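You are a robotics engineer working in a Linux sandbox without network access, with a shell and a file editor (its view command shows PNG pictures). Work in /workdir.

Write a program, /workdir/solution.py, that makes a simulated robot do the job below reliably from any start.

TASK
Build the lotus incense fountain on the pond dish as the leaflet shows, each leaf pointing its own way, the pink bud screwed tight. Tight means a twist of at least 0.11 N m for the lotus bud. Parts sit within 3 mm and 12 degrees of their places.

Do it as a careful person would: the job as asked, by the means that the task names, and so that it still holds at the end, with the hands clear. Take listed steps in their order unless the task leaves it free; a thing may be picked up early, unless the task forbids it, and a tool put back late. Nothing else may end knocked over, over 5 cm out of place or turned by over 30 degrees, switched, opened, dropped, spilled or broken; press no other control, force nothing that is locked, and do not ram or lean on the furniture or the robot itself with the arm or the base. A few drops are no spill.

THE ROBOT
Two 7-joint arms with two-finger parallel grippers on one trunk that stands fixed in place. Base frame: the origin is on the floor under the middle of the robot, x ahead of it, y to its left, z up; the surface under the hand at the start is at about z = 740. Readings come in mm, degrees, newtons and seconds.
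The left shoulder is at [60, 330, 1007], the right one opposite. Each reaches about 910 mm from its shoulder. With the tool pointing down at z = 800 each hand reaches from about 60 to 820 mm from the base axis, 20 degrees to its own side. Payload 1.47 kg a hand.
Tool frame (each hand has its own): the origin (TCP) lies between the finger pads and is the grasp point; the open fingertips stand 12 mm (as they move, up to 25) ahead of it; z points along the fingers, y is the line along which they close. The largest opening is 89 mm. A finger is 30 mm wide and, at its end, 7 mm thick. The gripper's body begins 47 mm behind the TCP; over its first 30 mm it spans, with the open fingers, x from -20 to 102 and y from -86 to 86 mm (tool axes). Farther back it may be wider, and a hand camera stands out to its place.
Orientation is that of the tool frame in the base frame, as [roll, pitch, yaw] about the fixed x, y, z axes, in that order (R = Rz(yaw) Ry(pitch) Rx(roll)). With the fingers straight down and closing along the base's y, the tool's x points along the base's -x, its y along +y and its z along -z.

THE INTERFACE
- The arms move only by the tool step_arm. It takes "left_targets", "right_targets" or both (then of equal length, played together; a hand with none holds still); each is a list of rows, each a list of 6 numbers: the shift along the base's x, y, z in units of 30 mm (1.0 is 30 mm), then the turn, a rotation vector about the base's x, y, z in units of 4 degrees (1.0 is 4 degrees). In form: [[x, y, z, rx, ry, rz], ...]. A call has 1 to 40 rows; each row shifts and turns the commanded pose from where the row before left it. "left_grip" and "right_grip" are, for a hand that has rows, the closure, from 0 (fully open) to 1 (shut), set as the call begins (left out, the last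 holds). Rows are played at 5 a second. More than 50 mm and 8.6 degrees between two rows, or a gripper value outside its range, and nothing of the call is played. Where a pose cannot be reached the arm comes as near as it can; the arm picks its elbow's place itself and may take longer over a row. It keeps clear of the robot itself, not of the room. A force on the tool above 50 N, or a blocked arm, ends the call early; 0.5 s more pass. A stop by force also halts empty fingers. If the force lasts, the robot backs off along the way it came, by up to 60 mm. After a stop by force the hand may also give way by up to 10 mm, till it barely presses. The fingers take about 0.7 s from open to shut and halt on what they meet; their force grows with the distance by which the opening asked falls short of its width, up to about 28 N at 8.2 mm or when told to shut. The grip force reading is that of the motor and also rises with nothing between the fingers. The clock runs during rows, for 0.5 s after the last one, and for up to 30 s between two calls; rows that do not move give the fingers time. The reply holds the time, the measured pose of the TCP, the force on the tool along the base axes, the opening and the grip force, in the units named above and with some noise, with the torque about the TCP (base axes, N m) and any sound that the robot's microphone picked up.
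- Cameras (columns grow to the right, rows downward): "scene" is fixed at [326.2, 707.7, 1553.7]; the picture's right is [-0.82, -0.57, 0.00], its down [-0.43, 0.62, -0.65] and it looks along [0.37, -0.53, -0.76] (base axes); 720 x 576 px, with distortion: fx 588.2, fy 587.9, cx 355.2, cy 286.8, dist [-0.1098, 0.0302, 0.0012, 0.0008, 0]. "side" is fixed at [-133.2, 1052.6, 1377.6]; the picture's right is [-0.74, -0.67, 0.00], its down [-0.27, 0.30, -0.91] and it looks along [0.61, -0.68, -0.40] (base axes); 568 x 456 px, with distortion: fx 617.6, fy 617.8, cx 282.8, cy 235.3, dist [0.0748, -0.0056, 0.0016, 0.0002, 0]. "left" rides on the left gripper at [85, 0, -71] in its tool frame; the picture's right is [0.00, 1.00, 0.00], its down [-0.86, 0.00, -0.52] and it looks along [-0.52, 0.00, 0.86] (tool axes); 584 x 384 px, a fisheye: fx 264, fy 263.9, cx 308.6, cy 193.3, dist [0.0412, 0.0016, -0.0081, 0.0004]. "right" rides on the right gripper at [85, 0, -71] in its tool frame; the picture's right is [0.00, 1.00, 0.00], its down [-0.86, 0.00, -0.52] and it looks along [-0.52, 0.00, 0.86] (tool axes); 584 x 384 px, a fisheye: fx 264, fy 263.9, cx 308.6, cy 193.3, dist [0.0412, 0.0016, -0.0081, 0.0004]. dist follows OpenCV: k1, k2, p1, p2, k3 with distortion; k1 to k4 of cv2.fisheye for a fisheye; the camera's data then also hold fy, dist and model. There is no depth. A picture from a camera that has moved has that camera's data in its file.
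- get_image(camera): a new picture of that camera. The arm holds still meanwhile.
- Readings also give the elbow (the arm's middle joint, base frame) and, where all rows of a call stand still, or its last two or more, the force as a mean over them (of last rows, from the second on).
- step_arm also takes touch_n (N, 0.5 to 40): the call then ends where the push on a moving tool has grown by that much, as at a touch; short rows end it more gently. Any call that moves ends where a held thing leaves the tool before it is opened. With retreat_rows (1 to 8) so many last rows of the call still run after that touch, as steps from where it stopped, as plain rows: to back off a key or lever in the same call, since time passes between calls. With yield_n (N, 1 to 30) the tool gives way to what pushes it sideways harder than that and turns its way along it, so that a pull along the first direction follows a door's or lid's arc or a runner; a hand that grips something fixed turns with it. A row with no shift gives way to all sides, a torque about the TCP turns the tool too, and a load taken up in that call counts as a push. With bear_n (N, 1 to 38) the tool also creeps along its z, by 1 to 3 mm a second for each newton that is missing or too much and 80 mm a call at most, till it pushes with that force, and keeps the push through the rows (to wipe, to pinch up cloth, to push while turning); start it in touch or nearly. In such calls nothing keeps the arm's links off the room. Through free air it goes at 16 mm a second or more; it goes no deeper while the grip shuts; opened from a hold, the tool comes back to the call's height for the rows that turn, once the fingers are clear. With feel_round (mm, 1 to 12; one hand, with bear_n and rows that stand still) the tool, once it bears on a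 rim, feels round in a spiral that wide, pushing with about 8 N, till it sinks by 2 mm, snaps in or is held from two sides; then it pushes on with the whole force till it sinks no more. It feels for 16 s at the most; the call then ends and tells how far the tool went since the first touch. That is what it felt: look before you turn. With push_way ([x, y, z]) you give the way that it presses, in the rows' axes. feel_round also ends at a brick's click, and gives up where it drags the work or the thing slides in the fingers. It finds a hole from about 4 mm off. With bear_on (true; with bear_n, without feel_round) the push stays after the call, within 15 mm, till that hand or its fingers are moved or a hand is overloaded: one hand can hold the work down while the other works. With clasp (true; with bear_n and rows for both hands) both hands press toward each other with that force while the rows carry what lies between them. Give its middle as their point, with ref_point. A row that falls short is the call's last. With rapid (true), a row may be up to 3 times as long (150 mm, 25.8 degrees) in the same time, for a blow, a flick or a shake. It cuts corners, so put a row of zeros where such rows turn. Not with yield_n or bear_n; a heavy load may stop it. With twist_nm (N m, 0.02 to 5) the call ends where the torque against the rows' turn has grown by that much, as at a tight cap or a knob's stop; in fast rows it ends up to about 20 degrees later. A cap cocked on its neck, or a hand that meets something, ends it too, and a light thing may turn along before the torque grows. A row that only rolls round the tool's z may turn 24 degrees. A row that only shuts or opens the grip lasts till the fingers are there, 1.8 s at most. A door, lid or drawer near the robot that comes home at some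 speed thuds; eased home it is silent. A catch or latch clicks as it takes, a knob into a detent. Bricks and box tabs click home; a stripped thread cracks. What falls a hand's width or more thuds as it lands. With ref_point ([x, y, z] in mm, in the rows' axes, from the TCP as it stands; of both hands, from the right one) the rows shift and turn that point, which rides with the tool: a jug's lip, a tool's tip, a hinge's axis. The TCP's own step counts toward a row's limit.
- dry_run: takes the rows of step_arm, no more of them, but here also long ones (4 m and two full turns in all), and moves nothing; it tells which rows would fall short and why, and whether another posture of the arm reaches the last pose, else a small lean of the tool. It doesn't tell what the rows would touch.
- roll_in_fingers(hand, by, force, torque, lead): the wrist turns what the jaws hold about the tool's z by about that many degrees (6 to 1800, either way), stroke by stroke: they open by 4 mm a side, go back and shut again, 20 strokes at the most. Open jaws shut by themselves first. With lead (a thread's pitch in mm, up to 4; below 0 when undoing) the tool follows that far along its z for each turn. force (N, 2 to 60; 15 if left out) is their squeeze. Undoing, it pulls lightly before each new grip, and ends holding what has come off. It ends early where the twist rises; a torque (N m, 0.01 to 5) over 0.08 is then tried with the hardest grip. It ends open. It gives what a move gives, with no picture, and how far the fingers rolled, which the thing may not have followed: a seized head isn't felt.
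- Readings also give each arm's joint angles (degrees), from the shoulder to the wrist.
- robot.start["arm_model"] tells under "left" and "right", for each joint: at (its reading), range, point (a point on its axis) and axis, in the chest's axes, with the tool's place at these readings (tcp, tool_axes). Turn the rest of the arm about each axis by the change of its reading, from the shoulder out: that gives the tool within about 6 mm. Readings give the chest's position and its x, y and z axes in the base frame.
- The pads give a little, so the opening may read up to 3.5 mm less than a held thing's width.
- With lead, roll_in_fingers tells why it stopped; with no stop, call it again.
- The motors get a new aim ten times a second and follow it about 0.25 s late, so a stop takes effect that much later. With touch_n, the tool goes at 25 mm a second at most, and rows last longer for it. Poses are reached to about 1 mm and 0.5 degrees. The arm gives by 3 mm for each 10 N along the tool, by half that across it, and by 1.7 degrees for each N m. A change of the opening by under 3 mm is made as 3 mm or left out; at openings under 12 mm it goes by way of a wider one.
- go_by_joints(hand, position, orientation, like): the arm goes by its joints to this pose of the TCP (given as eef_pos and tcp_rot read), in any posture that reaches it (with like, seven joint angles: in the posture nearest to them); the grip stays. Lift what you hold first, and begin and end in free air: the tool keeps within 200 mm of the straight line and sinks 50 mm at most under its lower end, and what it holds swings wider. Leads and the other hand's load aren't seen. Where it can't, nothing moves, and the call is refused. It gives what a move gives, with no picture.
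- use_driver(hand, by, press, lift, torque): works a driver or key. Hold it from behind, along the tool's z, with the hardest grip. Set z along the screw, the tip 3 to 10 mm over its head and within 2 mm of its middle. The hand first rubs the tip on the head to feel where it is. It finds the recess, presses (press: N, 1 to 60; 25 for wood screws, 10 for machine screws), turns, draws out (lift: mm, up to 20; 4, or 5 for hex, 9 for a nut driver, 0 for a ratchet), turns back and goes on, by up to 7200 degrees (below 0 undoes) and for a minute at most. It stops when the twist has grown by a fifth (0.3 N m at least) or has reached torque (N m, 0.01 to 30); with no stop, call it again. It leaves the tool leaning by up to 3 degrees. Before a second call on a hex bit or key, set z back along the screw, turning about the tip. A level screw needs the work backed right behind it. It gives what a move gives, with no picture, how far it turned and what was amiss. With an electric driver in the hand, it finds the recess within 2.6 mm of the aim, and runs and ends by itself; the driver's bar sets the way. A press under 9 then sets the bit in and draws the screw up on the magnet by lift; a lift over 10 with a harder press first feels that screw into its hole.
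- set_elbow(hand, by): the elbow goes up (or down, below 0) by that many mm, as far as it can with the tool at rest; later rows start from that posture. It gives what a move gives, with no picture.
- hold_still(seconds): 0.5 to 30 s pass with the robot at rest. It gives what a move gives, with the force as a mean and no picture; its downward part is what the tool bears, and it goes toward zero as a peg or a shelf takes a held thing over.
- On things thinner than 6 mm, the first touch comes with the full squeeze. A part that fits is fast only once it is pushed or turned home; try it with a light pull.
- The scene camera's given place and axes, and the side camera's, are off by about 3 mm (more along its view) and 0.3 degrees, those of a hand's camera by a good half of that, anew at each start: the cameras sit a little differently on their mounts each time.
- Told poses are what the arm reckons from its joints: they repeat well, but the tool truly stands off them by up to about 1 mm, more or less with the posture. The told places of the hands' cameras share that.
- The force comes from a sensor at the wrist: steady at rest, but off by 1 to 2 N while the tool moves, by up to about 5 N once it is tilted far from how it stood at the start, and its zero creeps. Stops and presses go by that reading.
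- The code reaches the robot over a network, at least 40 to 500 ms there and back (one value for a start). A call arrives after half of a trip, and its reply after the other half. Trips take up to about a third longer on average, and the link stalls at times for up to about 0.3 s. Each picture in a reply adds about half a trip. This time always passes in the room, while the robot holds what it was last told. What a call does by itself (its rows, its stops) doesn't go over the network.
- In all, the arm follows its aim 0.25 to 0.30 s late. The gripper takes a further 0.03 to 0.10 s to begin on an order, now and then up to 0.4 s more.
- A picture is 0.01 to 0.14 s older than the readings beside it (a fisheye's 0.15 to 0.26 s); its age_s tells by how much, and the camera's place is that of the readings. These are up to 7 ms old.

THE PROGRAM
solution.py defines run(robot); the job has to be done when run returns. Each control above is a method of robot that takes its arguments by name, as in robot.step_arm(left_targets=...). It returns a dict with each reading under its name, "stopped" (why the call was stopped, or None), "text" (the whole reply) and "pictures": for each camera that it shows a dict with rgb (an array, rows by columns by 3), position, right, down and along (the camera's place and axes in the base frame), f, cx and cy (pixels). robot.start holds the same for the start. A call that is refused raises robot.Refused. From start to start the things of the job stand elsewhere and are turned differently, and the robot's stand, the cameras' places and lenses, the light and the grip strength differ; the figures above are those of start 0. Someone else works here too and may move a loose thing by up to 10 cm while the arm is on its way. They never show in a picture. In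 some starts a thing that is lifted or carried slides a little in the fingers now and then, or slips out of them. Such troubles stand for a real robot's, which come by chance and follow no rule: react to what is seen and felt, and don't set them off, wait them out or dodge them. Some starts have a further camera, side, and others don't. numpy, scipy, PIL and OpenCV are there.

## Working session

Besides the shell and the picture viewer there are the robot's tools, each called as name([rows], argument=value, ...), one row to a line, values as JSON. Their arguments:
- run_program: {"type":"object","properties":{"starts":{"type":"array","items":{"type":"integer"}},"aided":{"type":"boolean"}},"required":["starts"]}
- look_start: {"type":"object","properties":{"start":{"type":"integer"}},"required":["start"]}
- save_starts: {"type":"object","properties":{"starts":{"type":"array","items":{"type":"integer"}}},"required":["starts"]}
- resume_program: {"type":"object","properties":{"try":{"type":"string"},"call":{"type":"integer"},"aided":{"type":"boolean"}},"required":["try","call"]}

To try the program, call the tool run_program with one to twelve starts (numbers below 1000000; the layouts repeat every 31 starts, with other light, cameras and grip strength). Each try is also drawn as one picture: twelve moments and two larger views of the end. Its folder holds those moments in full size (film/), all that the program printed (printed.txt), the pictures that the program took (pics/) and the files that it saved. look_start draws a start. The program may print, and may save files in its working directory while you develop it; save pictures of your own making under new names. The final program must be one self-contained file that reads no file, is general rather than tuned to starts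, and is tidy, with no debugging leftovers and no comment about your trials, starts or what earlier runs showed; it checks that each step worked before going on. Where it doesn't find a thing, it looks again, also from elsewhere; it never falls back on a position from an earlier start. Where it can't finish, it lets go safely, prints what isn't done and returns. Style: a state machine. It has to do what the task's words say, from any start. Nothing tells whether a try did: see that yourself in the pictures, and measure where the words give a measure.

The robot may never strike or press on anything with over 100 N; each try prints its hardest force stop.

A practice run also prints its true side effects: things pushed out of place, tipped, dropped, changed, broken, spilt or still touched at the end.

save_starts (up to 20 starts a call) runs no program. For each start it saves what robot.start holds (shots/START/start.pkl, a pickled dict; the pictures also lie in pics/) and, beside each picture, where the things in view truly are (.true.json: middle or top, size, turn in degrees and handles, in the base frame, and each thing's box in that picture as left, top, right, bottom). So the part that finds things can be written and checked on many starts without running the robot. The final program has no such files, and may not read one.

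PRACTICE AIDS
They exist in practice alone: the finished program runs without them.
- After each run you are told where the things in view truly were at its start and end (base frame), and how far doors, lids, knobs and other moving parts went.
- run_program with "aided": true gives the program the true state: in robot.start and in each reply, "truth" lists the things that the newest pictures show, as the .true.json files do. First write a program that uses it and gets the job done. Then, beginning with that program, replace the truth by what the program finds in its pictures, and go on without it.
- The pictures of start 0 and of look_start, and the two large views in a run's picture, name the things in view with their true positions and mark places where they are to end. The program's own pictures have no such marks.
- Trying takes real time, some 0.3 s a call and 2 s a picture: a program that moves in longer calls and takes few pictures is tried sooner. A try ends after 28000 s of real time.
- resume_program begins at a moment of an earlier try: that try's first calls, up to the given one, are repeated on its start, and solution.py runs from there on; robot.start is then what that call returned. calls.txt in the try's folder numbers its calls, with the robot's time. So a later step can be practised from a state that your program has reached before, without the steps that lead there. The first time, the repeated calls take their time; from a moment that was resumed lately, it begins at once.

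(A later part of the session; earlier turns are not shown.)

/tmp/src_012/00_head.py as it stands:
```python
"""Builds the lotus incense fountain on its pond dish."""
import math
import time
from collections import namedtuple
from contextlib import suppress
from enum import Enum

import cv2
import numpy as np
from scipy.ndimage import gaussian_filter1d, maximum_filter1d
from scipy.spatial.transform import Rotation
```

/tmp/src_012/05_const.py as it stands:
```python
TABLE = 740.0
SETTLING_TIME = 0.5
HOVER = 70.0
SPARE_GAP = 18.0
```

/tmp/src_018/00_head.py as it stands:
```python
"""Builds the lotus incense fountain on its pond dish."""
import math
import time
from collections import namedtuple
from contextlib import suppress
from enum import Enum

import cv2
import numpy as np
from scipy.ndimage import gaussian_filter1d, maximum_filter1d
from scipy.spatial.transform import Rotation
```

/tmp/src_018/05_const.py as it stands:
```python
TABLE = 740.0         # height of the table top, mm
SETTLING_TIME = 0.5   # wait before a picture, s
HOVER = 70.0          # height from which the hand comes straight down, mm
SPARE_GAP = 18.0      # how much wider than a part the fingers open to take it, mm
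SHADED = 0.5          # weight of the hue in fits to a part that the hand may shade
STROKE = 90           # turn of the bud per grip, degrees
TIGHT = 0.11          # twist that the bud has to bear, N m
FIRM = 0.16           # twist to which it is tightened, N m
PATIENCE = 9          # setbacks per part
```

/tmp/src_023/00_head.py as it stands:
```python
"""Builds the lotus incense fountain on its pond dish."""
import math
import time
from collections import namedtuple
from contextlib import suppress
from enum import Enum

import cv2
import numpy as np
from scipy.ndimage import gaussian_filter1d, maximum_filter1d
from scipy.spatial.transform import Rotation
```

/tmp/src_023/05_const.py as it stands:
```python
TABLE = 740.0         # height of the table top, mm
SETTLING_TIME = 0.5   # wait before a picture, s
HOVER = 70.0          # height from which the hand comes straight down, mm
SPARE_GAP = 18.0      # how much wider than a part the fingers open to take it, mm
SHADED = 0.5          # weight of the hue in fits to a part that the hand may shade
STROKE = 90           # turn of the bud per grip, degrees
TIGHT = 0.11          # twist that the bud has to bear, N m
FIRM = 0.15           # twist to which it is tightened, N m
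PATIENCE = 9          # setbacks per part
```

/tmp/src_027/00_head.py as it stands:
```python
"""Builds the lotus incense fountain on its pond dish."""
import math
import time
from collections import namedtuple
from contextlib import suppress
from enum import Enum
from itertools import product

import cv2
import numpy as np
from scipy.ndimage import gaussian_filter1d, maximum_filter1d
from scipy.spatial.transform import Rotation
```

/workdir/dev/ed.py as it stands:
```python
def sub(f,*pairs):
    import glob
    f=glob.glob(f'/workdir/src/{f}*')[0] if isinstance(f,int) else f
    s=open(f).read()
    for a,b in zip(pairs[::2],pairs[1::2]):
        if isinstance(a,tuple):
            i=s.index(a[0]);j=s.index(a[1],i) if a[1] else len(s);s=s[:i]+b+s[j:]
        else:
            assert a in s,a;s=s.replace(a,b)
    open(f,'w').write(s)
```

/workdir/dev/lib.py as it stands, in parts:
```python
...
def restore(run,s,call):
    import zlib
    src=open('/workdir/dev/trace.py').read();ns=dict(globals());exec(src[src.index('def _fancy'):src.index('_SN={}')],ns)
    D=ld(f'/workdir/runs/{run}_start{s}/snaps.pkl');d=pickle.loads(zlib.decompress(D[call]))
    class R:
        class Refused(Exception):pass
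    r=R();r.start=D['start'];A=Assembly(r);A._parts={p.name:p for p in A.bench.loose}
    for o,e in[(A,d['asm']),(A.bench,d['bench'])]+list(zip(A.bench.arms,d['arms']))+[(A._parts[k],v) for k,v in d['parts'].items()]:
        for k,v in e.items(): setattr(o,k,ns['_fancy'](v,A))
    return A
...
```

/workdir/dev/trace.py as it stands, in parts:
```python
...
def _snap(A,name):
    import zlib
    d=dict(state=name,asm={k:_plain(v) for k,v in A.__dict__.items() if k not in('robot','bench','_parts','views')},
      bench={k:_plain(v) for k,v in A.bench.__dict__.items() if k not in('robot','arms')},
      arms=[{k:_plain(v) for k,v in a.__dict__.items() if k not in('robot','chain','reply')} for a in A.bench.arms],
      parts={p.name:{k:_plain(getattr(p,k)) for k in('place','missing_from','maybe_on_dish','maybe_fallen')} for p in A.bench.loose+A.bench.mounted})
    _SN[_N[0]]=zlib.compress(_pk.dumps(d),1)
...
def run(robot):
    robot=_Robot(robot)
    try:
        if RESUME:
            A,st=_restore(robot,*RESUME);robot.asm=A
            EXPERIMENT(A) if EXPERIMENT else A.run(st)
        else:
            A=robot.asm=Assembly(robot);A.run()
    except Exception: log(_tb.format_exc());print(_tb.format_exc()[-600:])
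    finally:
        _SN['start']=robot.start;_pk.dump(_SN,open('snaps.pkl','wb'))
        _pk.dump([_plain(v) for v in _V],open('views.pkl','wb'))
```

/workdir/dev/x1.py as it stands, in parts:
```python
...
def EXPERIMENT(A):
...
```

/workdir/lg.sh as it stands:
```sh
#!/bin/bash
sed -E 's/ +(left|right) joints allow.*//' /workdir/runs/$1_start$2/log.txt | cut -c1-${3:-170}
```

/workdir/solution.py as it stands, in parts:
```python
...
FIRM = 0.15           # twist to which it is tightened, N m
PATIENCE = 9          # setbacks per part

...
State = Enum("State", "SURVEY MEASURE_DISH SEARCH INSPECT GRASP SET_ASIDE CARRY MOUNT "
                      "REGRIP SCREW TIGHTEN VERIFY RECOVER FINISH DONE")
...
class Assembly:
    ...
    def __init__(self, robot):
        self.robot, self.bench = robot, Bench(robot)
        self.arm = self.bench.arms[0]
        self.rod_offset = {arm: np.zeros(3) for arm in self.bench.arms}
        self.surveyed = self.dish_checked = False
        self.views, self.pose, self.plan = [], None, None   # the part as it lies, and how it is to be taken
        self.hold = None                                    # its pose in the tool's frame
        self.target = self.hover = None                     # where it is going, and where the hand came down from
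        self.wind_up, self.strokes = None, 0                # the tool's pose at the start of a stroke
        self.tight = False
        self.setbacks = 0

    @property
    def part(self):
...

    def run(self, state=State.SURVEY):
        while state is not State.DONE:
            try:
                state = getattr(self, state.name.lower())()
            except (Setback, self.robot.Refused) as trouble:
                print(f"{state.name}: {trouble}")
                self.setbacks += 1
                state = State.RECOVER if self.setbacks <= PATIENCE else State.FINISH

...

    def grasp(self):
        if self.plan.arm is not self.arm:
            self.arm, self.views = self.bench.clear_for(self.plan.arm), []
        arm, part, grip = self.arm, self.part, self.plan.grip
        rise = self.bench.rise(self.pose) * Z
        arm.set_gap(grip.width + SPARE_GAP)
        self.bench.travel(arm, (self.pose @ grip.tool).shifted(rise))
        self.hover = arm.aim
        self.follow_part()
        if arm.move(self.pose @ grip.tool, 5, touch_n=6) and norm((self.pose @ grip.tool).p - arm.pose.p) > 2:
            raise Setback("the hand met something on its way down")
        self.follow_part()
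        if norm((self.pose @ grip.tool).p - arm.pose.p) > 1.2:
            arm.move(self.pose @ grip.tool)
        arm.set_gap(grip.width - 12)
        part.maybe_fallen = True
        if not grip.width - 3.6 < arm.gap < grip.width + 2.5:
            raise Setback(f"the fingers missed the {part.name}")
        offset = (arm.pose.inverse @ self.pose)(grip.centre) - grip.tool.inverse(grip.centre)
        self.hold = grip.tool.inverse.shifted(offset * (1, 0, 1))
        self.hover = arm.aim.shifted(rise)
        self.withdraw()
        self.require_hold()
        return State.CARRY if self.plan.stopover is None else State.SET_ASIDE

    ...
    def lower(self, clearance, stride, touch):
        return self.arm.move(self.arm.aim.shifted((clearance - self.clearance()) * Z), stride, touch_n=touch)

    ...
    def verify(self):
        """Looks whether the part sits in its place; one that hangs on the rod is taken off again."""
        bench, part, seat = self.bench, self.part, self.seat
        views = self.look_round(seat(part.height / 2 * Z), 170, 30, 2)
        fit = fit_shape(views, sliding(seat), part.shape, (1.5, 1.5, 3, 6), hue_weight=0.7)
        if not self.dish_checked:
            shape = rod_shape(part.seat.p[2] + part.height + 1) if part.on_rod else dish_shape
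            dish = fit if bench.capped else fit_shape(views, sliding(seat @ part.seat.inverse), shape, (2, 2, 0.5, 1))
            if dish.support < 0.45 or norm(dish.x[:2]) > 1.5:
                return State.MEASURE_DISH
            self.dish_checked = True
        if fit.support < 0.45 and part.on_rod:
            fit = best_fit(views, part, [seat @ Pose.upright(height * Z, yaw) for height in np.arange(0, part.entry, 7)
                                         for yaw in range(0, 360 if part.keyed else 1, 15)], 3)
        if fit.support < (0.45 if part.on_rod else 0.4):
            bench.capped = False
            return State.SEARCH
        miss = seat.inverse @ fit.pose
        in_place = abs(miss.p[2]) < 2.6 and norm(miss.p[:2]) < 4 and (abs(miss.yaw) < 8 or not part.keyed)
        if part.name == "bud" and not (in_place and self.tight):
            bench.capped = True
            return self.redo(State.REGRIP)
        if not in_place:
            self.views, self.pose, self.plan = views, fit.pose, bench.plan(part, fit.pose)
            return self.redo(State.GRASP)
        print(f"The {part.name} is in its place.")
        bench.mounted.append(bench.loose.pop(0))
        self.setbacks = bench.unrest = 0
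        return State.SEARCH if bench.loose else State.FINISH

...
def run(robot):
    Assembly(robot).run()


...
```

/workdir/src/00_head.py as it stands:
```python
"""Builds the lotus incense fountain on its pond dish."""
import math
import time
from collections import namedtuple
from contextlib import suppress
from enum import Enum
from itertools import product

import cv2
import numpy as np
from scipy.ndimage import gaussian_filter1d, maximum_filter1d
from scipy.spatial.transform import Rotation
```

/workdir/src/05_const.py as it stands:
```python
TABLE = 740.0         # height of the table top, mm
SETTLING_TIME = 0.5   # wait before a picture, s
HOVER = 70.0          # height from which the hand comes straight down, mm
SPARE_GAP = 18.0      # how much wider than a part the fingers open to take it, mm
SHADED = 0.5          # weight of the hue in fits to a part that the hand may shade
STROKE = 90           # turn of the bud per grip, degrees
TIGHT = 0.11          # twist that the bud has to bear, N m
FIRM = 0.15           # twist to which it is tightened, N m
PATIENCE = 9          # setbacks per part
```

run_program(starts=[62,73,82,86,87,65,64,68], aided=false)

```text
start 62: the program ran to its end; ended at 884 s after 458 calls; force stops 0; side effects: none; picture: runs/029_start62/film.png
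truly, at the start (base frame, mm): pond frog middle [656.0, -139.0, 762.0], turned -107.0 degrees; red bead middle [570.0, -193.0, 748.0], turned 84.0 degrees; green lotus leaf middle [625.0, 250.0, 753.0], turned -91.0 degrees; black bead middle [560.0, 371.0, 748.0], turned -82.0 degrees; yellow lotus leaf middle [498.0, -87.0, 753.0], turned 162.0 degrees; blue bead middle [530.0, 40.0, 748.0], turned -171.0 degrees; white lotus leaf middle [793.0, 433.0, 753.0], turned -120.0 degrees; lotus bud middle [530.0, 448.0, 754.0], turned 1.0 degrees; pond dish middle [660.0, 70.0, 828.0], turned -90.0 degrees
truly, at the end (base frame, mm): pond frog middle [614.0, 40.0, 778.0], turned -91.0 degrees; red bead middle [660.0, 71.0, 778.0], turned 82.0 degrees; green lotus leaf middle [661.0, 103.0, 800.0], turned 88.0 degrees; black bead middle [660.0, 69.0, 822.0], turned -136.0 degrees; yellow lotus leaf middle [687.0, 69.0, 844.0], turned -2.0 degrees; blue bead middle [660.0, 70.0, 866.0], turned -166.0 degrees; white lotus leaf middle [659.0, 48.0, 888.0], turned -91.0 degrees; lotus bud middle [660.0, 70.0, 921.0], turned 46.0 degrees
The frog is in its place.
The red bead is in its place.
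The green leaf is in its place.
The black bead is in its place.
The yellow leaf is in its place.
The blue bead is in its place.
The white leaf is in its place.
The bud bears a twist of 0.18 N m.
The bud is in its place.

start 73: the program ran to its end; ended at 927 s after 439 calls; force stops 0; side effects: none; picture: runs/029_start73/film.png
truly, at the start (base frame, mm): pond frog middle [566.0, -173.0, 762.0], turned 12.0 degrees; red bead middle [699.0, -219.0, 748.0], turned -11.0 degrees; green lotus leaf middle [623.0, 255.0, 753.0], turned 127.0 degrees; black bead middle [487.0, 78.0, 748.0], turned -65.0 degrees; yellow lotus leaf middle [606.0, -356.0, 753.0], turned 49.0 degrees; blue bead middle [688.0, -153.0, 748.0], turned -30.0 degrees; white lotus leaf middle [757.0, 266.0, 753.0], turned 102.0 degrees; lotus bud middle [480.0, 264.0, 754.0], turned 9.0 degrees; pond dish middle [710.0, 20.0, 828.0], turned -90.0 degrees
truly, at the end (base frame, mm): pond frog middle [663.0, -10.0, 778.0], turned -91.0 degrees; red bead middle [710.0, 20.0, 778.0], turned -37.0 degrees; green lotus leaf middle [711.0, 53.0, 800.0], turned 89.0 degrees; black bead middle [710.0, 20.0, 822.0], turned -141.0 degrees; yellow lotus leaf middle [737.0, 19.0, 844.0], turned -1.0 degrees; blue bead middle [709.0, 19.0, 866.0], turned -3.0 degrees; white lotus leaf middle [709.0, -2.0, 888.0], turned -91.0 degrees; lotus bud middle [710.0, 20.0, 921.0], turned 54.0 degrees
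The frog is in its place.
The red bead is in its place.
The green leaf is in its place.
The black bead is in its place.
The yellow leaf is in its place.
The blue bead is in its place.
The white leaf is in its place.
The bud bears a twist of 0.16 N m.
The bud is in its place.

start 82: the program ran to its end; ended at 993 s after 455 calls; force stops 0; side effects: none; picture: runs/029_start82/film.png
truly, at the start (base frame, mm): pond frog middle [399.0, -33.0, 762.0], turned -144.0 degrees; red bead middle [394.0, -169.0, 748.0], turned 131.0 degrees; green lotus leaf middle [690.0, 205.0, 753.0], turned 118.0 degrees; black bead middle [459.0, -30.0, 748.0], turned -49.0 degrees; yellow lotus leaf middle [443.0, -367.0, 753.0], turned 103.0 degrees; blue bead middle [740.0, 8.0, 748.0], turned -71.0 degrees; white lotus leaf middle [466.0, 135.0, 753.0], turned 92.0 degrees; lotus bud middle [618.0, 67.0, 754.0], turned 50.0 degrees; pond dish middle [610.0, -80.0, 828.0], turned -90.0 degrees; mould collar middle [660.0, 440.0, 754.0], turned -90.0 degrees; blue hoop middle [545.0, 545.0, 746.0], turned -90.0 degrees
truly, at the end (base frame, mm): pond frog middle [564.0, -111.0, 778.0], turned -90.0 degrees; green lotus leaf middle [610.0, -47.0, 800.0], turned 90.0 degrees; black bead middle [610.0, -80.0, 822.0], turned -21.0 degrees; yellow lotus leaf middle [637.0, -80.0, 844.0], turned -1.0 degrees; blue bead middle [609.0, -80.0, 866.0], turned -94.0 degrees; white lotus leaf middle [609.0, -102.0, 888.0], turned -91.0 degrees; lotus bud middle [610.0, -80.0, 921.0], turned -109.0 degrees; blue hoop middle [545.0, 545.0, 746.0], turned -90.0 degrees; mould collar middle [660.0, 440.0, 754.0], turned -90.0 degrees; pond dish middle [610.0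, -80.0, 828.0], turned -90.0 degrees
The frog is in its place.
The red bead is in its place.
The green leaf is in its place.
The black bead is in its place.
GRASP: the yellow leaf has moved
The yellow leaf is in its place.
The blue bead is in its place.
The white leaf is in its place.
The bud bears a twist of 0.17 N m.
The bud is in its place.

start 86: the program ran to its end; ended at 954 s after 432 calls; force stops 0; side effects: none; picture: runs/029_start86/film.png
truly, at the start (base frame, mm): pond frog middle [724.0, -40.0, 762.0], turned -101.0 degrees; red bead middle [572.0, -159.0, 748.0], turned 125.0 degrees; green lotus leaf middle [578.0, 308.0, 753.0], turned 90.0 degrees; black bead middle [691.0, 410.0, 748.0], turned 19.0 degrees; yellow lotus leaf middle [446.0, -74.0, 753.0], turned 71.0 degrees; blue bead middle [731.0, 226.0, 748.0], turned -16.0 degrees; white lotus leaf middle [704.0, 331.0, 753.0], turned -180.0 degrees; lotus bud middle [561.0, 514.0, 754.0], turned 59.0 degrees; pond dish middle [610.0, 120.0, 828.0], turned -90.0 degrees
truly, at the end (base frame, mm): pond frog middle [564.0, 90.0, 778.0], turned -90.0 degrees; red bead middle [610.0, 120.0, 778.0], turned 92.0 degrees; green lotus leaf middle [611.0, 153.0, 800.0], turned 88.0 degrees; black bead middle [611.0, 120.0, 822.0], turned -2.0 degrees; yellow lotus leaf middle [637.0, 119.0, 844.0], turned -2.0 degrees; blue bead middle [610.0, 120.0, 866.0], turned -50.0 degrees; white lotus leaf middle [609.0, 98.0, 888.0], turned -91.0 degrees; lotus bud middle [610.0, 120.0, 921.0], turned 14.0 degrees; pond dish middle [610.0, 120.0, 828.0], turned -90.0 degrees
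The frog is in its place.
The red bead is in its place.
The green leaf is in its place.
The black bead is in its place.
The yellow leaf is in its place.
The blue bead is in its place.
The white leaf is in its place.
The bud bears a twist of 0.19 N m.
The bud is in its place.

start 87: the program ran to its end; ended at 889 s after 440 calls; force stops 0; side effects: none; picture: runs/029_start87/film.png
truly, at the start (base frame, mm): pond frog middle [613.0, -97.0, 762.0], turned -69.0 degrees; red bead middle [573.0, -151.0, 748.0], turned -97.0 degrees; green lotus leaf middle [484.0, 285.0, 753.0], turned -53.0 degrees; black bead middle [632.0, 452.0, 748.0], turned -89.0 degrees; yellow lotus leaf middle [428.0, 41.0, 753.0], turned -169.0 degrees; blue bead middle [703.0, -110.0, 748.0], turned 143.0 degrees; white lotus leaf middle [669.0, 289.0, 753.0], turned 146.0 degrees; lotus bud middle [601.0, 372.0, 754.0], turned 4.0 degrees; pond dish middle [610.0, 70.0, 828.0], turned -90.0 degrees
truly, at the end (base frame, mm): pond frog middle [565.0, 40.0, 778.0], turned -90.0 degrees; red bead middle [610.0, 71.0, 778.0], turned -76.0 degrees; green lotus leaf middle [610.0, 103.0, 800.0], turned 89.0 degrees; black bead middle [610.0, 70.0, 822.0], turned -149.0 degrees; yellow lotus leaf middle [637.0, 70.0, 844.0], turned -1.0 degrees; blue bead middle [610.0, 70.0, 866.0], turned 143.0 degrees; white lotus leaf middle [609.0, 48.0, 888.0], turned -91.0 degrees; lotus bud middle [610.0, 70.0, 921.0], turned 25.0 degrees; pond dish middle [610.0, 70.0, 828.0], turned -90.0 degrees
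The frog is in its place.
The red bead is in its place.
The green leaf is in its place.
The black bead is in its place.
The yellow leaf is in its place.
GRASP: the fingers missed the blue bead
The blue bead is in its place.
The white leaf is in its place.
The bud bears a twist of 0.17 N m.
The bud is in its place.

start 65: the program ran to its end; ended at 1055 s after 427 calls; force stops 0; side effects: none; picture: runs/029_start65/film.png
truly, at the start (base frame, mm): pond frog middle [588.0, -309.0, 762.0], turned -35.0 degrees; red bead middle [404.0, -216.0, 748.0], turned -67.0 degrees; green lotus leaf middle [430.0, 14.0, 753.0], turned 62.0 degrees; black bead middle [637.0, 30.0, 748.0], turned -90.0 degrees; yellow lotus leaf middle [695.0, -424.0, 753.0], turned -136.0 degrees; blue bead middle [530.0, -4.0, 748.0], turned 23.0 degrees; white lotus leaf middle [589.0, 283.0, 753.0], turned 81.0 degrees; lotus bud middle [550.0, 66.0, 754.0], turned -141.0 degrees; pond dish middle [610.0, -130.0, 828.0], turned -90.0 degrees; mould collar middle [660.0, 390.0, 754.0], turned -90.0 degrees
truly, at the end (base frame, mm): pond frog middle [563.0, -159.0, 778.0], turned -90.0 degrees; green lotus leaf middle [610.0, -97.0, 800.0], turned 89.0 degrees; black bead middle [610.0, -130.0, 822.0], turned -69.0 degrees; yellow lotus leaf middle [637.0, -130.0, 844.0], turned -2.0 degrees; blue bead middle [609.0, -130.0, 866.0], turned 50.0 degrees; white lotus leaf middle [609.0, -151.0, 888.0], turned -91.0 degrees; lotus bud middle [610.0, -130.0, 921.0], turned 29.0 degrees; blue hoop middle [545.0, 495.0, 746.0], turned -90.0 degrees; mould collar middle [660.0, 390.0, 754.0], turned -90.0 degrees; pond dish middle [610.0, -130.0, 828.0],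 turned -90.0 degrees
The frog is in its place.
The red bead is in its place.
The green leaf is in its place.
The black bead is in its place.
The yellow leaf is in its place.
The blue bead is in its place.
The white leaf is in its place.
The bud bears a twist of 0.18 N m.
The bud is in its place.

start 64: the program ran to its end; ended at 900 s after 435 calls; force stops 0; side effects: none; picture: runs/029_start64/film.png
truly, at the start (base frame, mm): pond frog middle [485.0, -148.0, 762.0], turned -102.0 degrees; red bead middle [541.0, -334.0, 748.0], turned 47.0 degrees; green lotus leaf middle [619.0, 195.0, 753.0], turned -171.0 degrees; black bead middle [749.0, 184.0, 748.0], turned 149.0 degrees; yellow lotus leaf middle [699.0, -202.0, 753.0], turned 150.0 degrees; blue bead middle [736.0, -109.0, 748.0], turned -126.0 degrees; white lotus leaf middle [509.0, -46.0, 753.0], turned -6.0 degrees; lotus bud middle [627.0, 394.0, 754.0], turned 32.0 degrees; pond dish middle [660.0, 20.0, 828.0], turned -90.0 degrees
truly, at the end (base frame, mm): pond frog middle [614.0, -8.0, 778.0], turned -91.0 degrees; red bead middle [659.0, 21.0, 778.0], turned 13.0 degrees; green lotus leaf middle [660.0, 52.0, 800.0], turned 89.0 degrees; black bead middle [660.0, 21.0, 822.0], turned 120.0 degrees; yellow lotus leaf middle [687.0, 20.0, 844.0], turned -1.0 degrees; blue bead middle [659.0, 20.0, 866.0], turned -112.0 degrees; white lotus leaf middle [659.0, -2.0, 888.0], turned -91.0 degrees; lotus bud middle [660.0, 20.0, 921.0], turned 28.0 degrees
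The frog is in its place.
The red bead is in its place.
The green leaf is in its place.
The black bead is in its place.
The yellow leaf is in its place.
The blue bead is in its place.
The white leaf is in its place.
The bud bears a twist of 0.19 N m.
The bud is in its place.

start 68: the program ran to its end; ended at 1038 s after 421 calls; force stops 0; side effects: none; picture: runs/029_start68/film.png
truly, at the start (base frame, mm): pond frog middle [664.0, -195.0, 762.0], turned 82.0 degrees; red bead middle [394.0, -224.0, 748.0], turned 76.0 degrees; green lotus leaf middle [401.0, 25.0, 753.0], turned -93.0 degrees; black bead middle [687.0, 363.0, 748.0], turned 20.0 degrees; yellow lotus leaf middle [564.0, -330.0, 753.0], turned -166.0 degrees; blue bead middle [469.0, -156.0, 748.0], turned 1.0 degrees; white lotus leaf middle [561.0, 323.0, 753.0], turned 54.0 degrees; lotus bud middle [547.0, 221.0, 754.0], turned 167.0 degrees; pond dish middle [610.0, 20.0, 828.0], turned -90.0 degrees
truly, at the end (base frame, mm): pond frog middle [563.0, -11.0, 778.0], turned -91.0 degrees; red bead middle [610.0, 21.0, 778.0], turned 1.0 degrees; green lotus leaf middle [610.0, 53.0, 800.0], turned 89.0 degrees; black bead middle [611.0, 20.0, 822.0], turned -39.0 degrees; yellow lotus leaf middle [637.0, 20.0, 844.0], turned -1.0 degrees; blue bead middle [609.0, 21.0, 866.0], turned -21.0 degrees; white lotus leaf middle [609.0, -2.0, 888.0], turned -91.0 degrees; lotus bud middle [610.0, 20.0, 921.0], turned 38.0 degrees
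The frog is in its place.
The red bead is in its place.
The green leaf is in its place.
The black bead is in its place.
The yellow leaf is in its place.
The blue bead is in its place.
The white leaf is in its place.
The bud bears a twist of 0.18 N m.
The bud is in its place.
```

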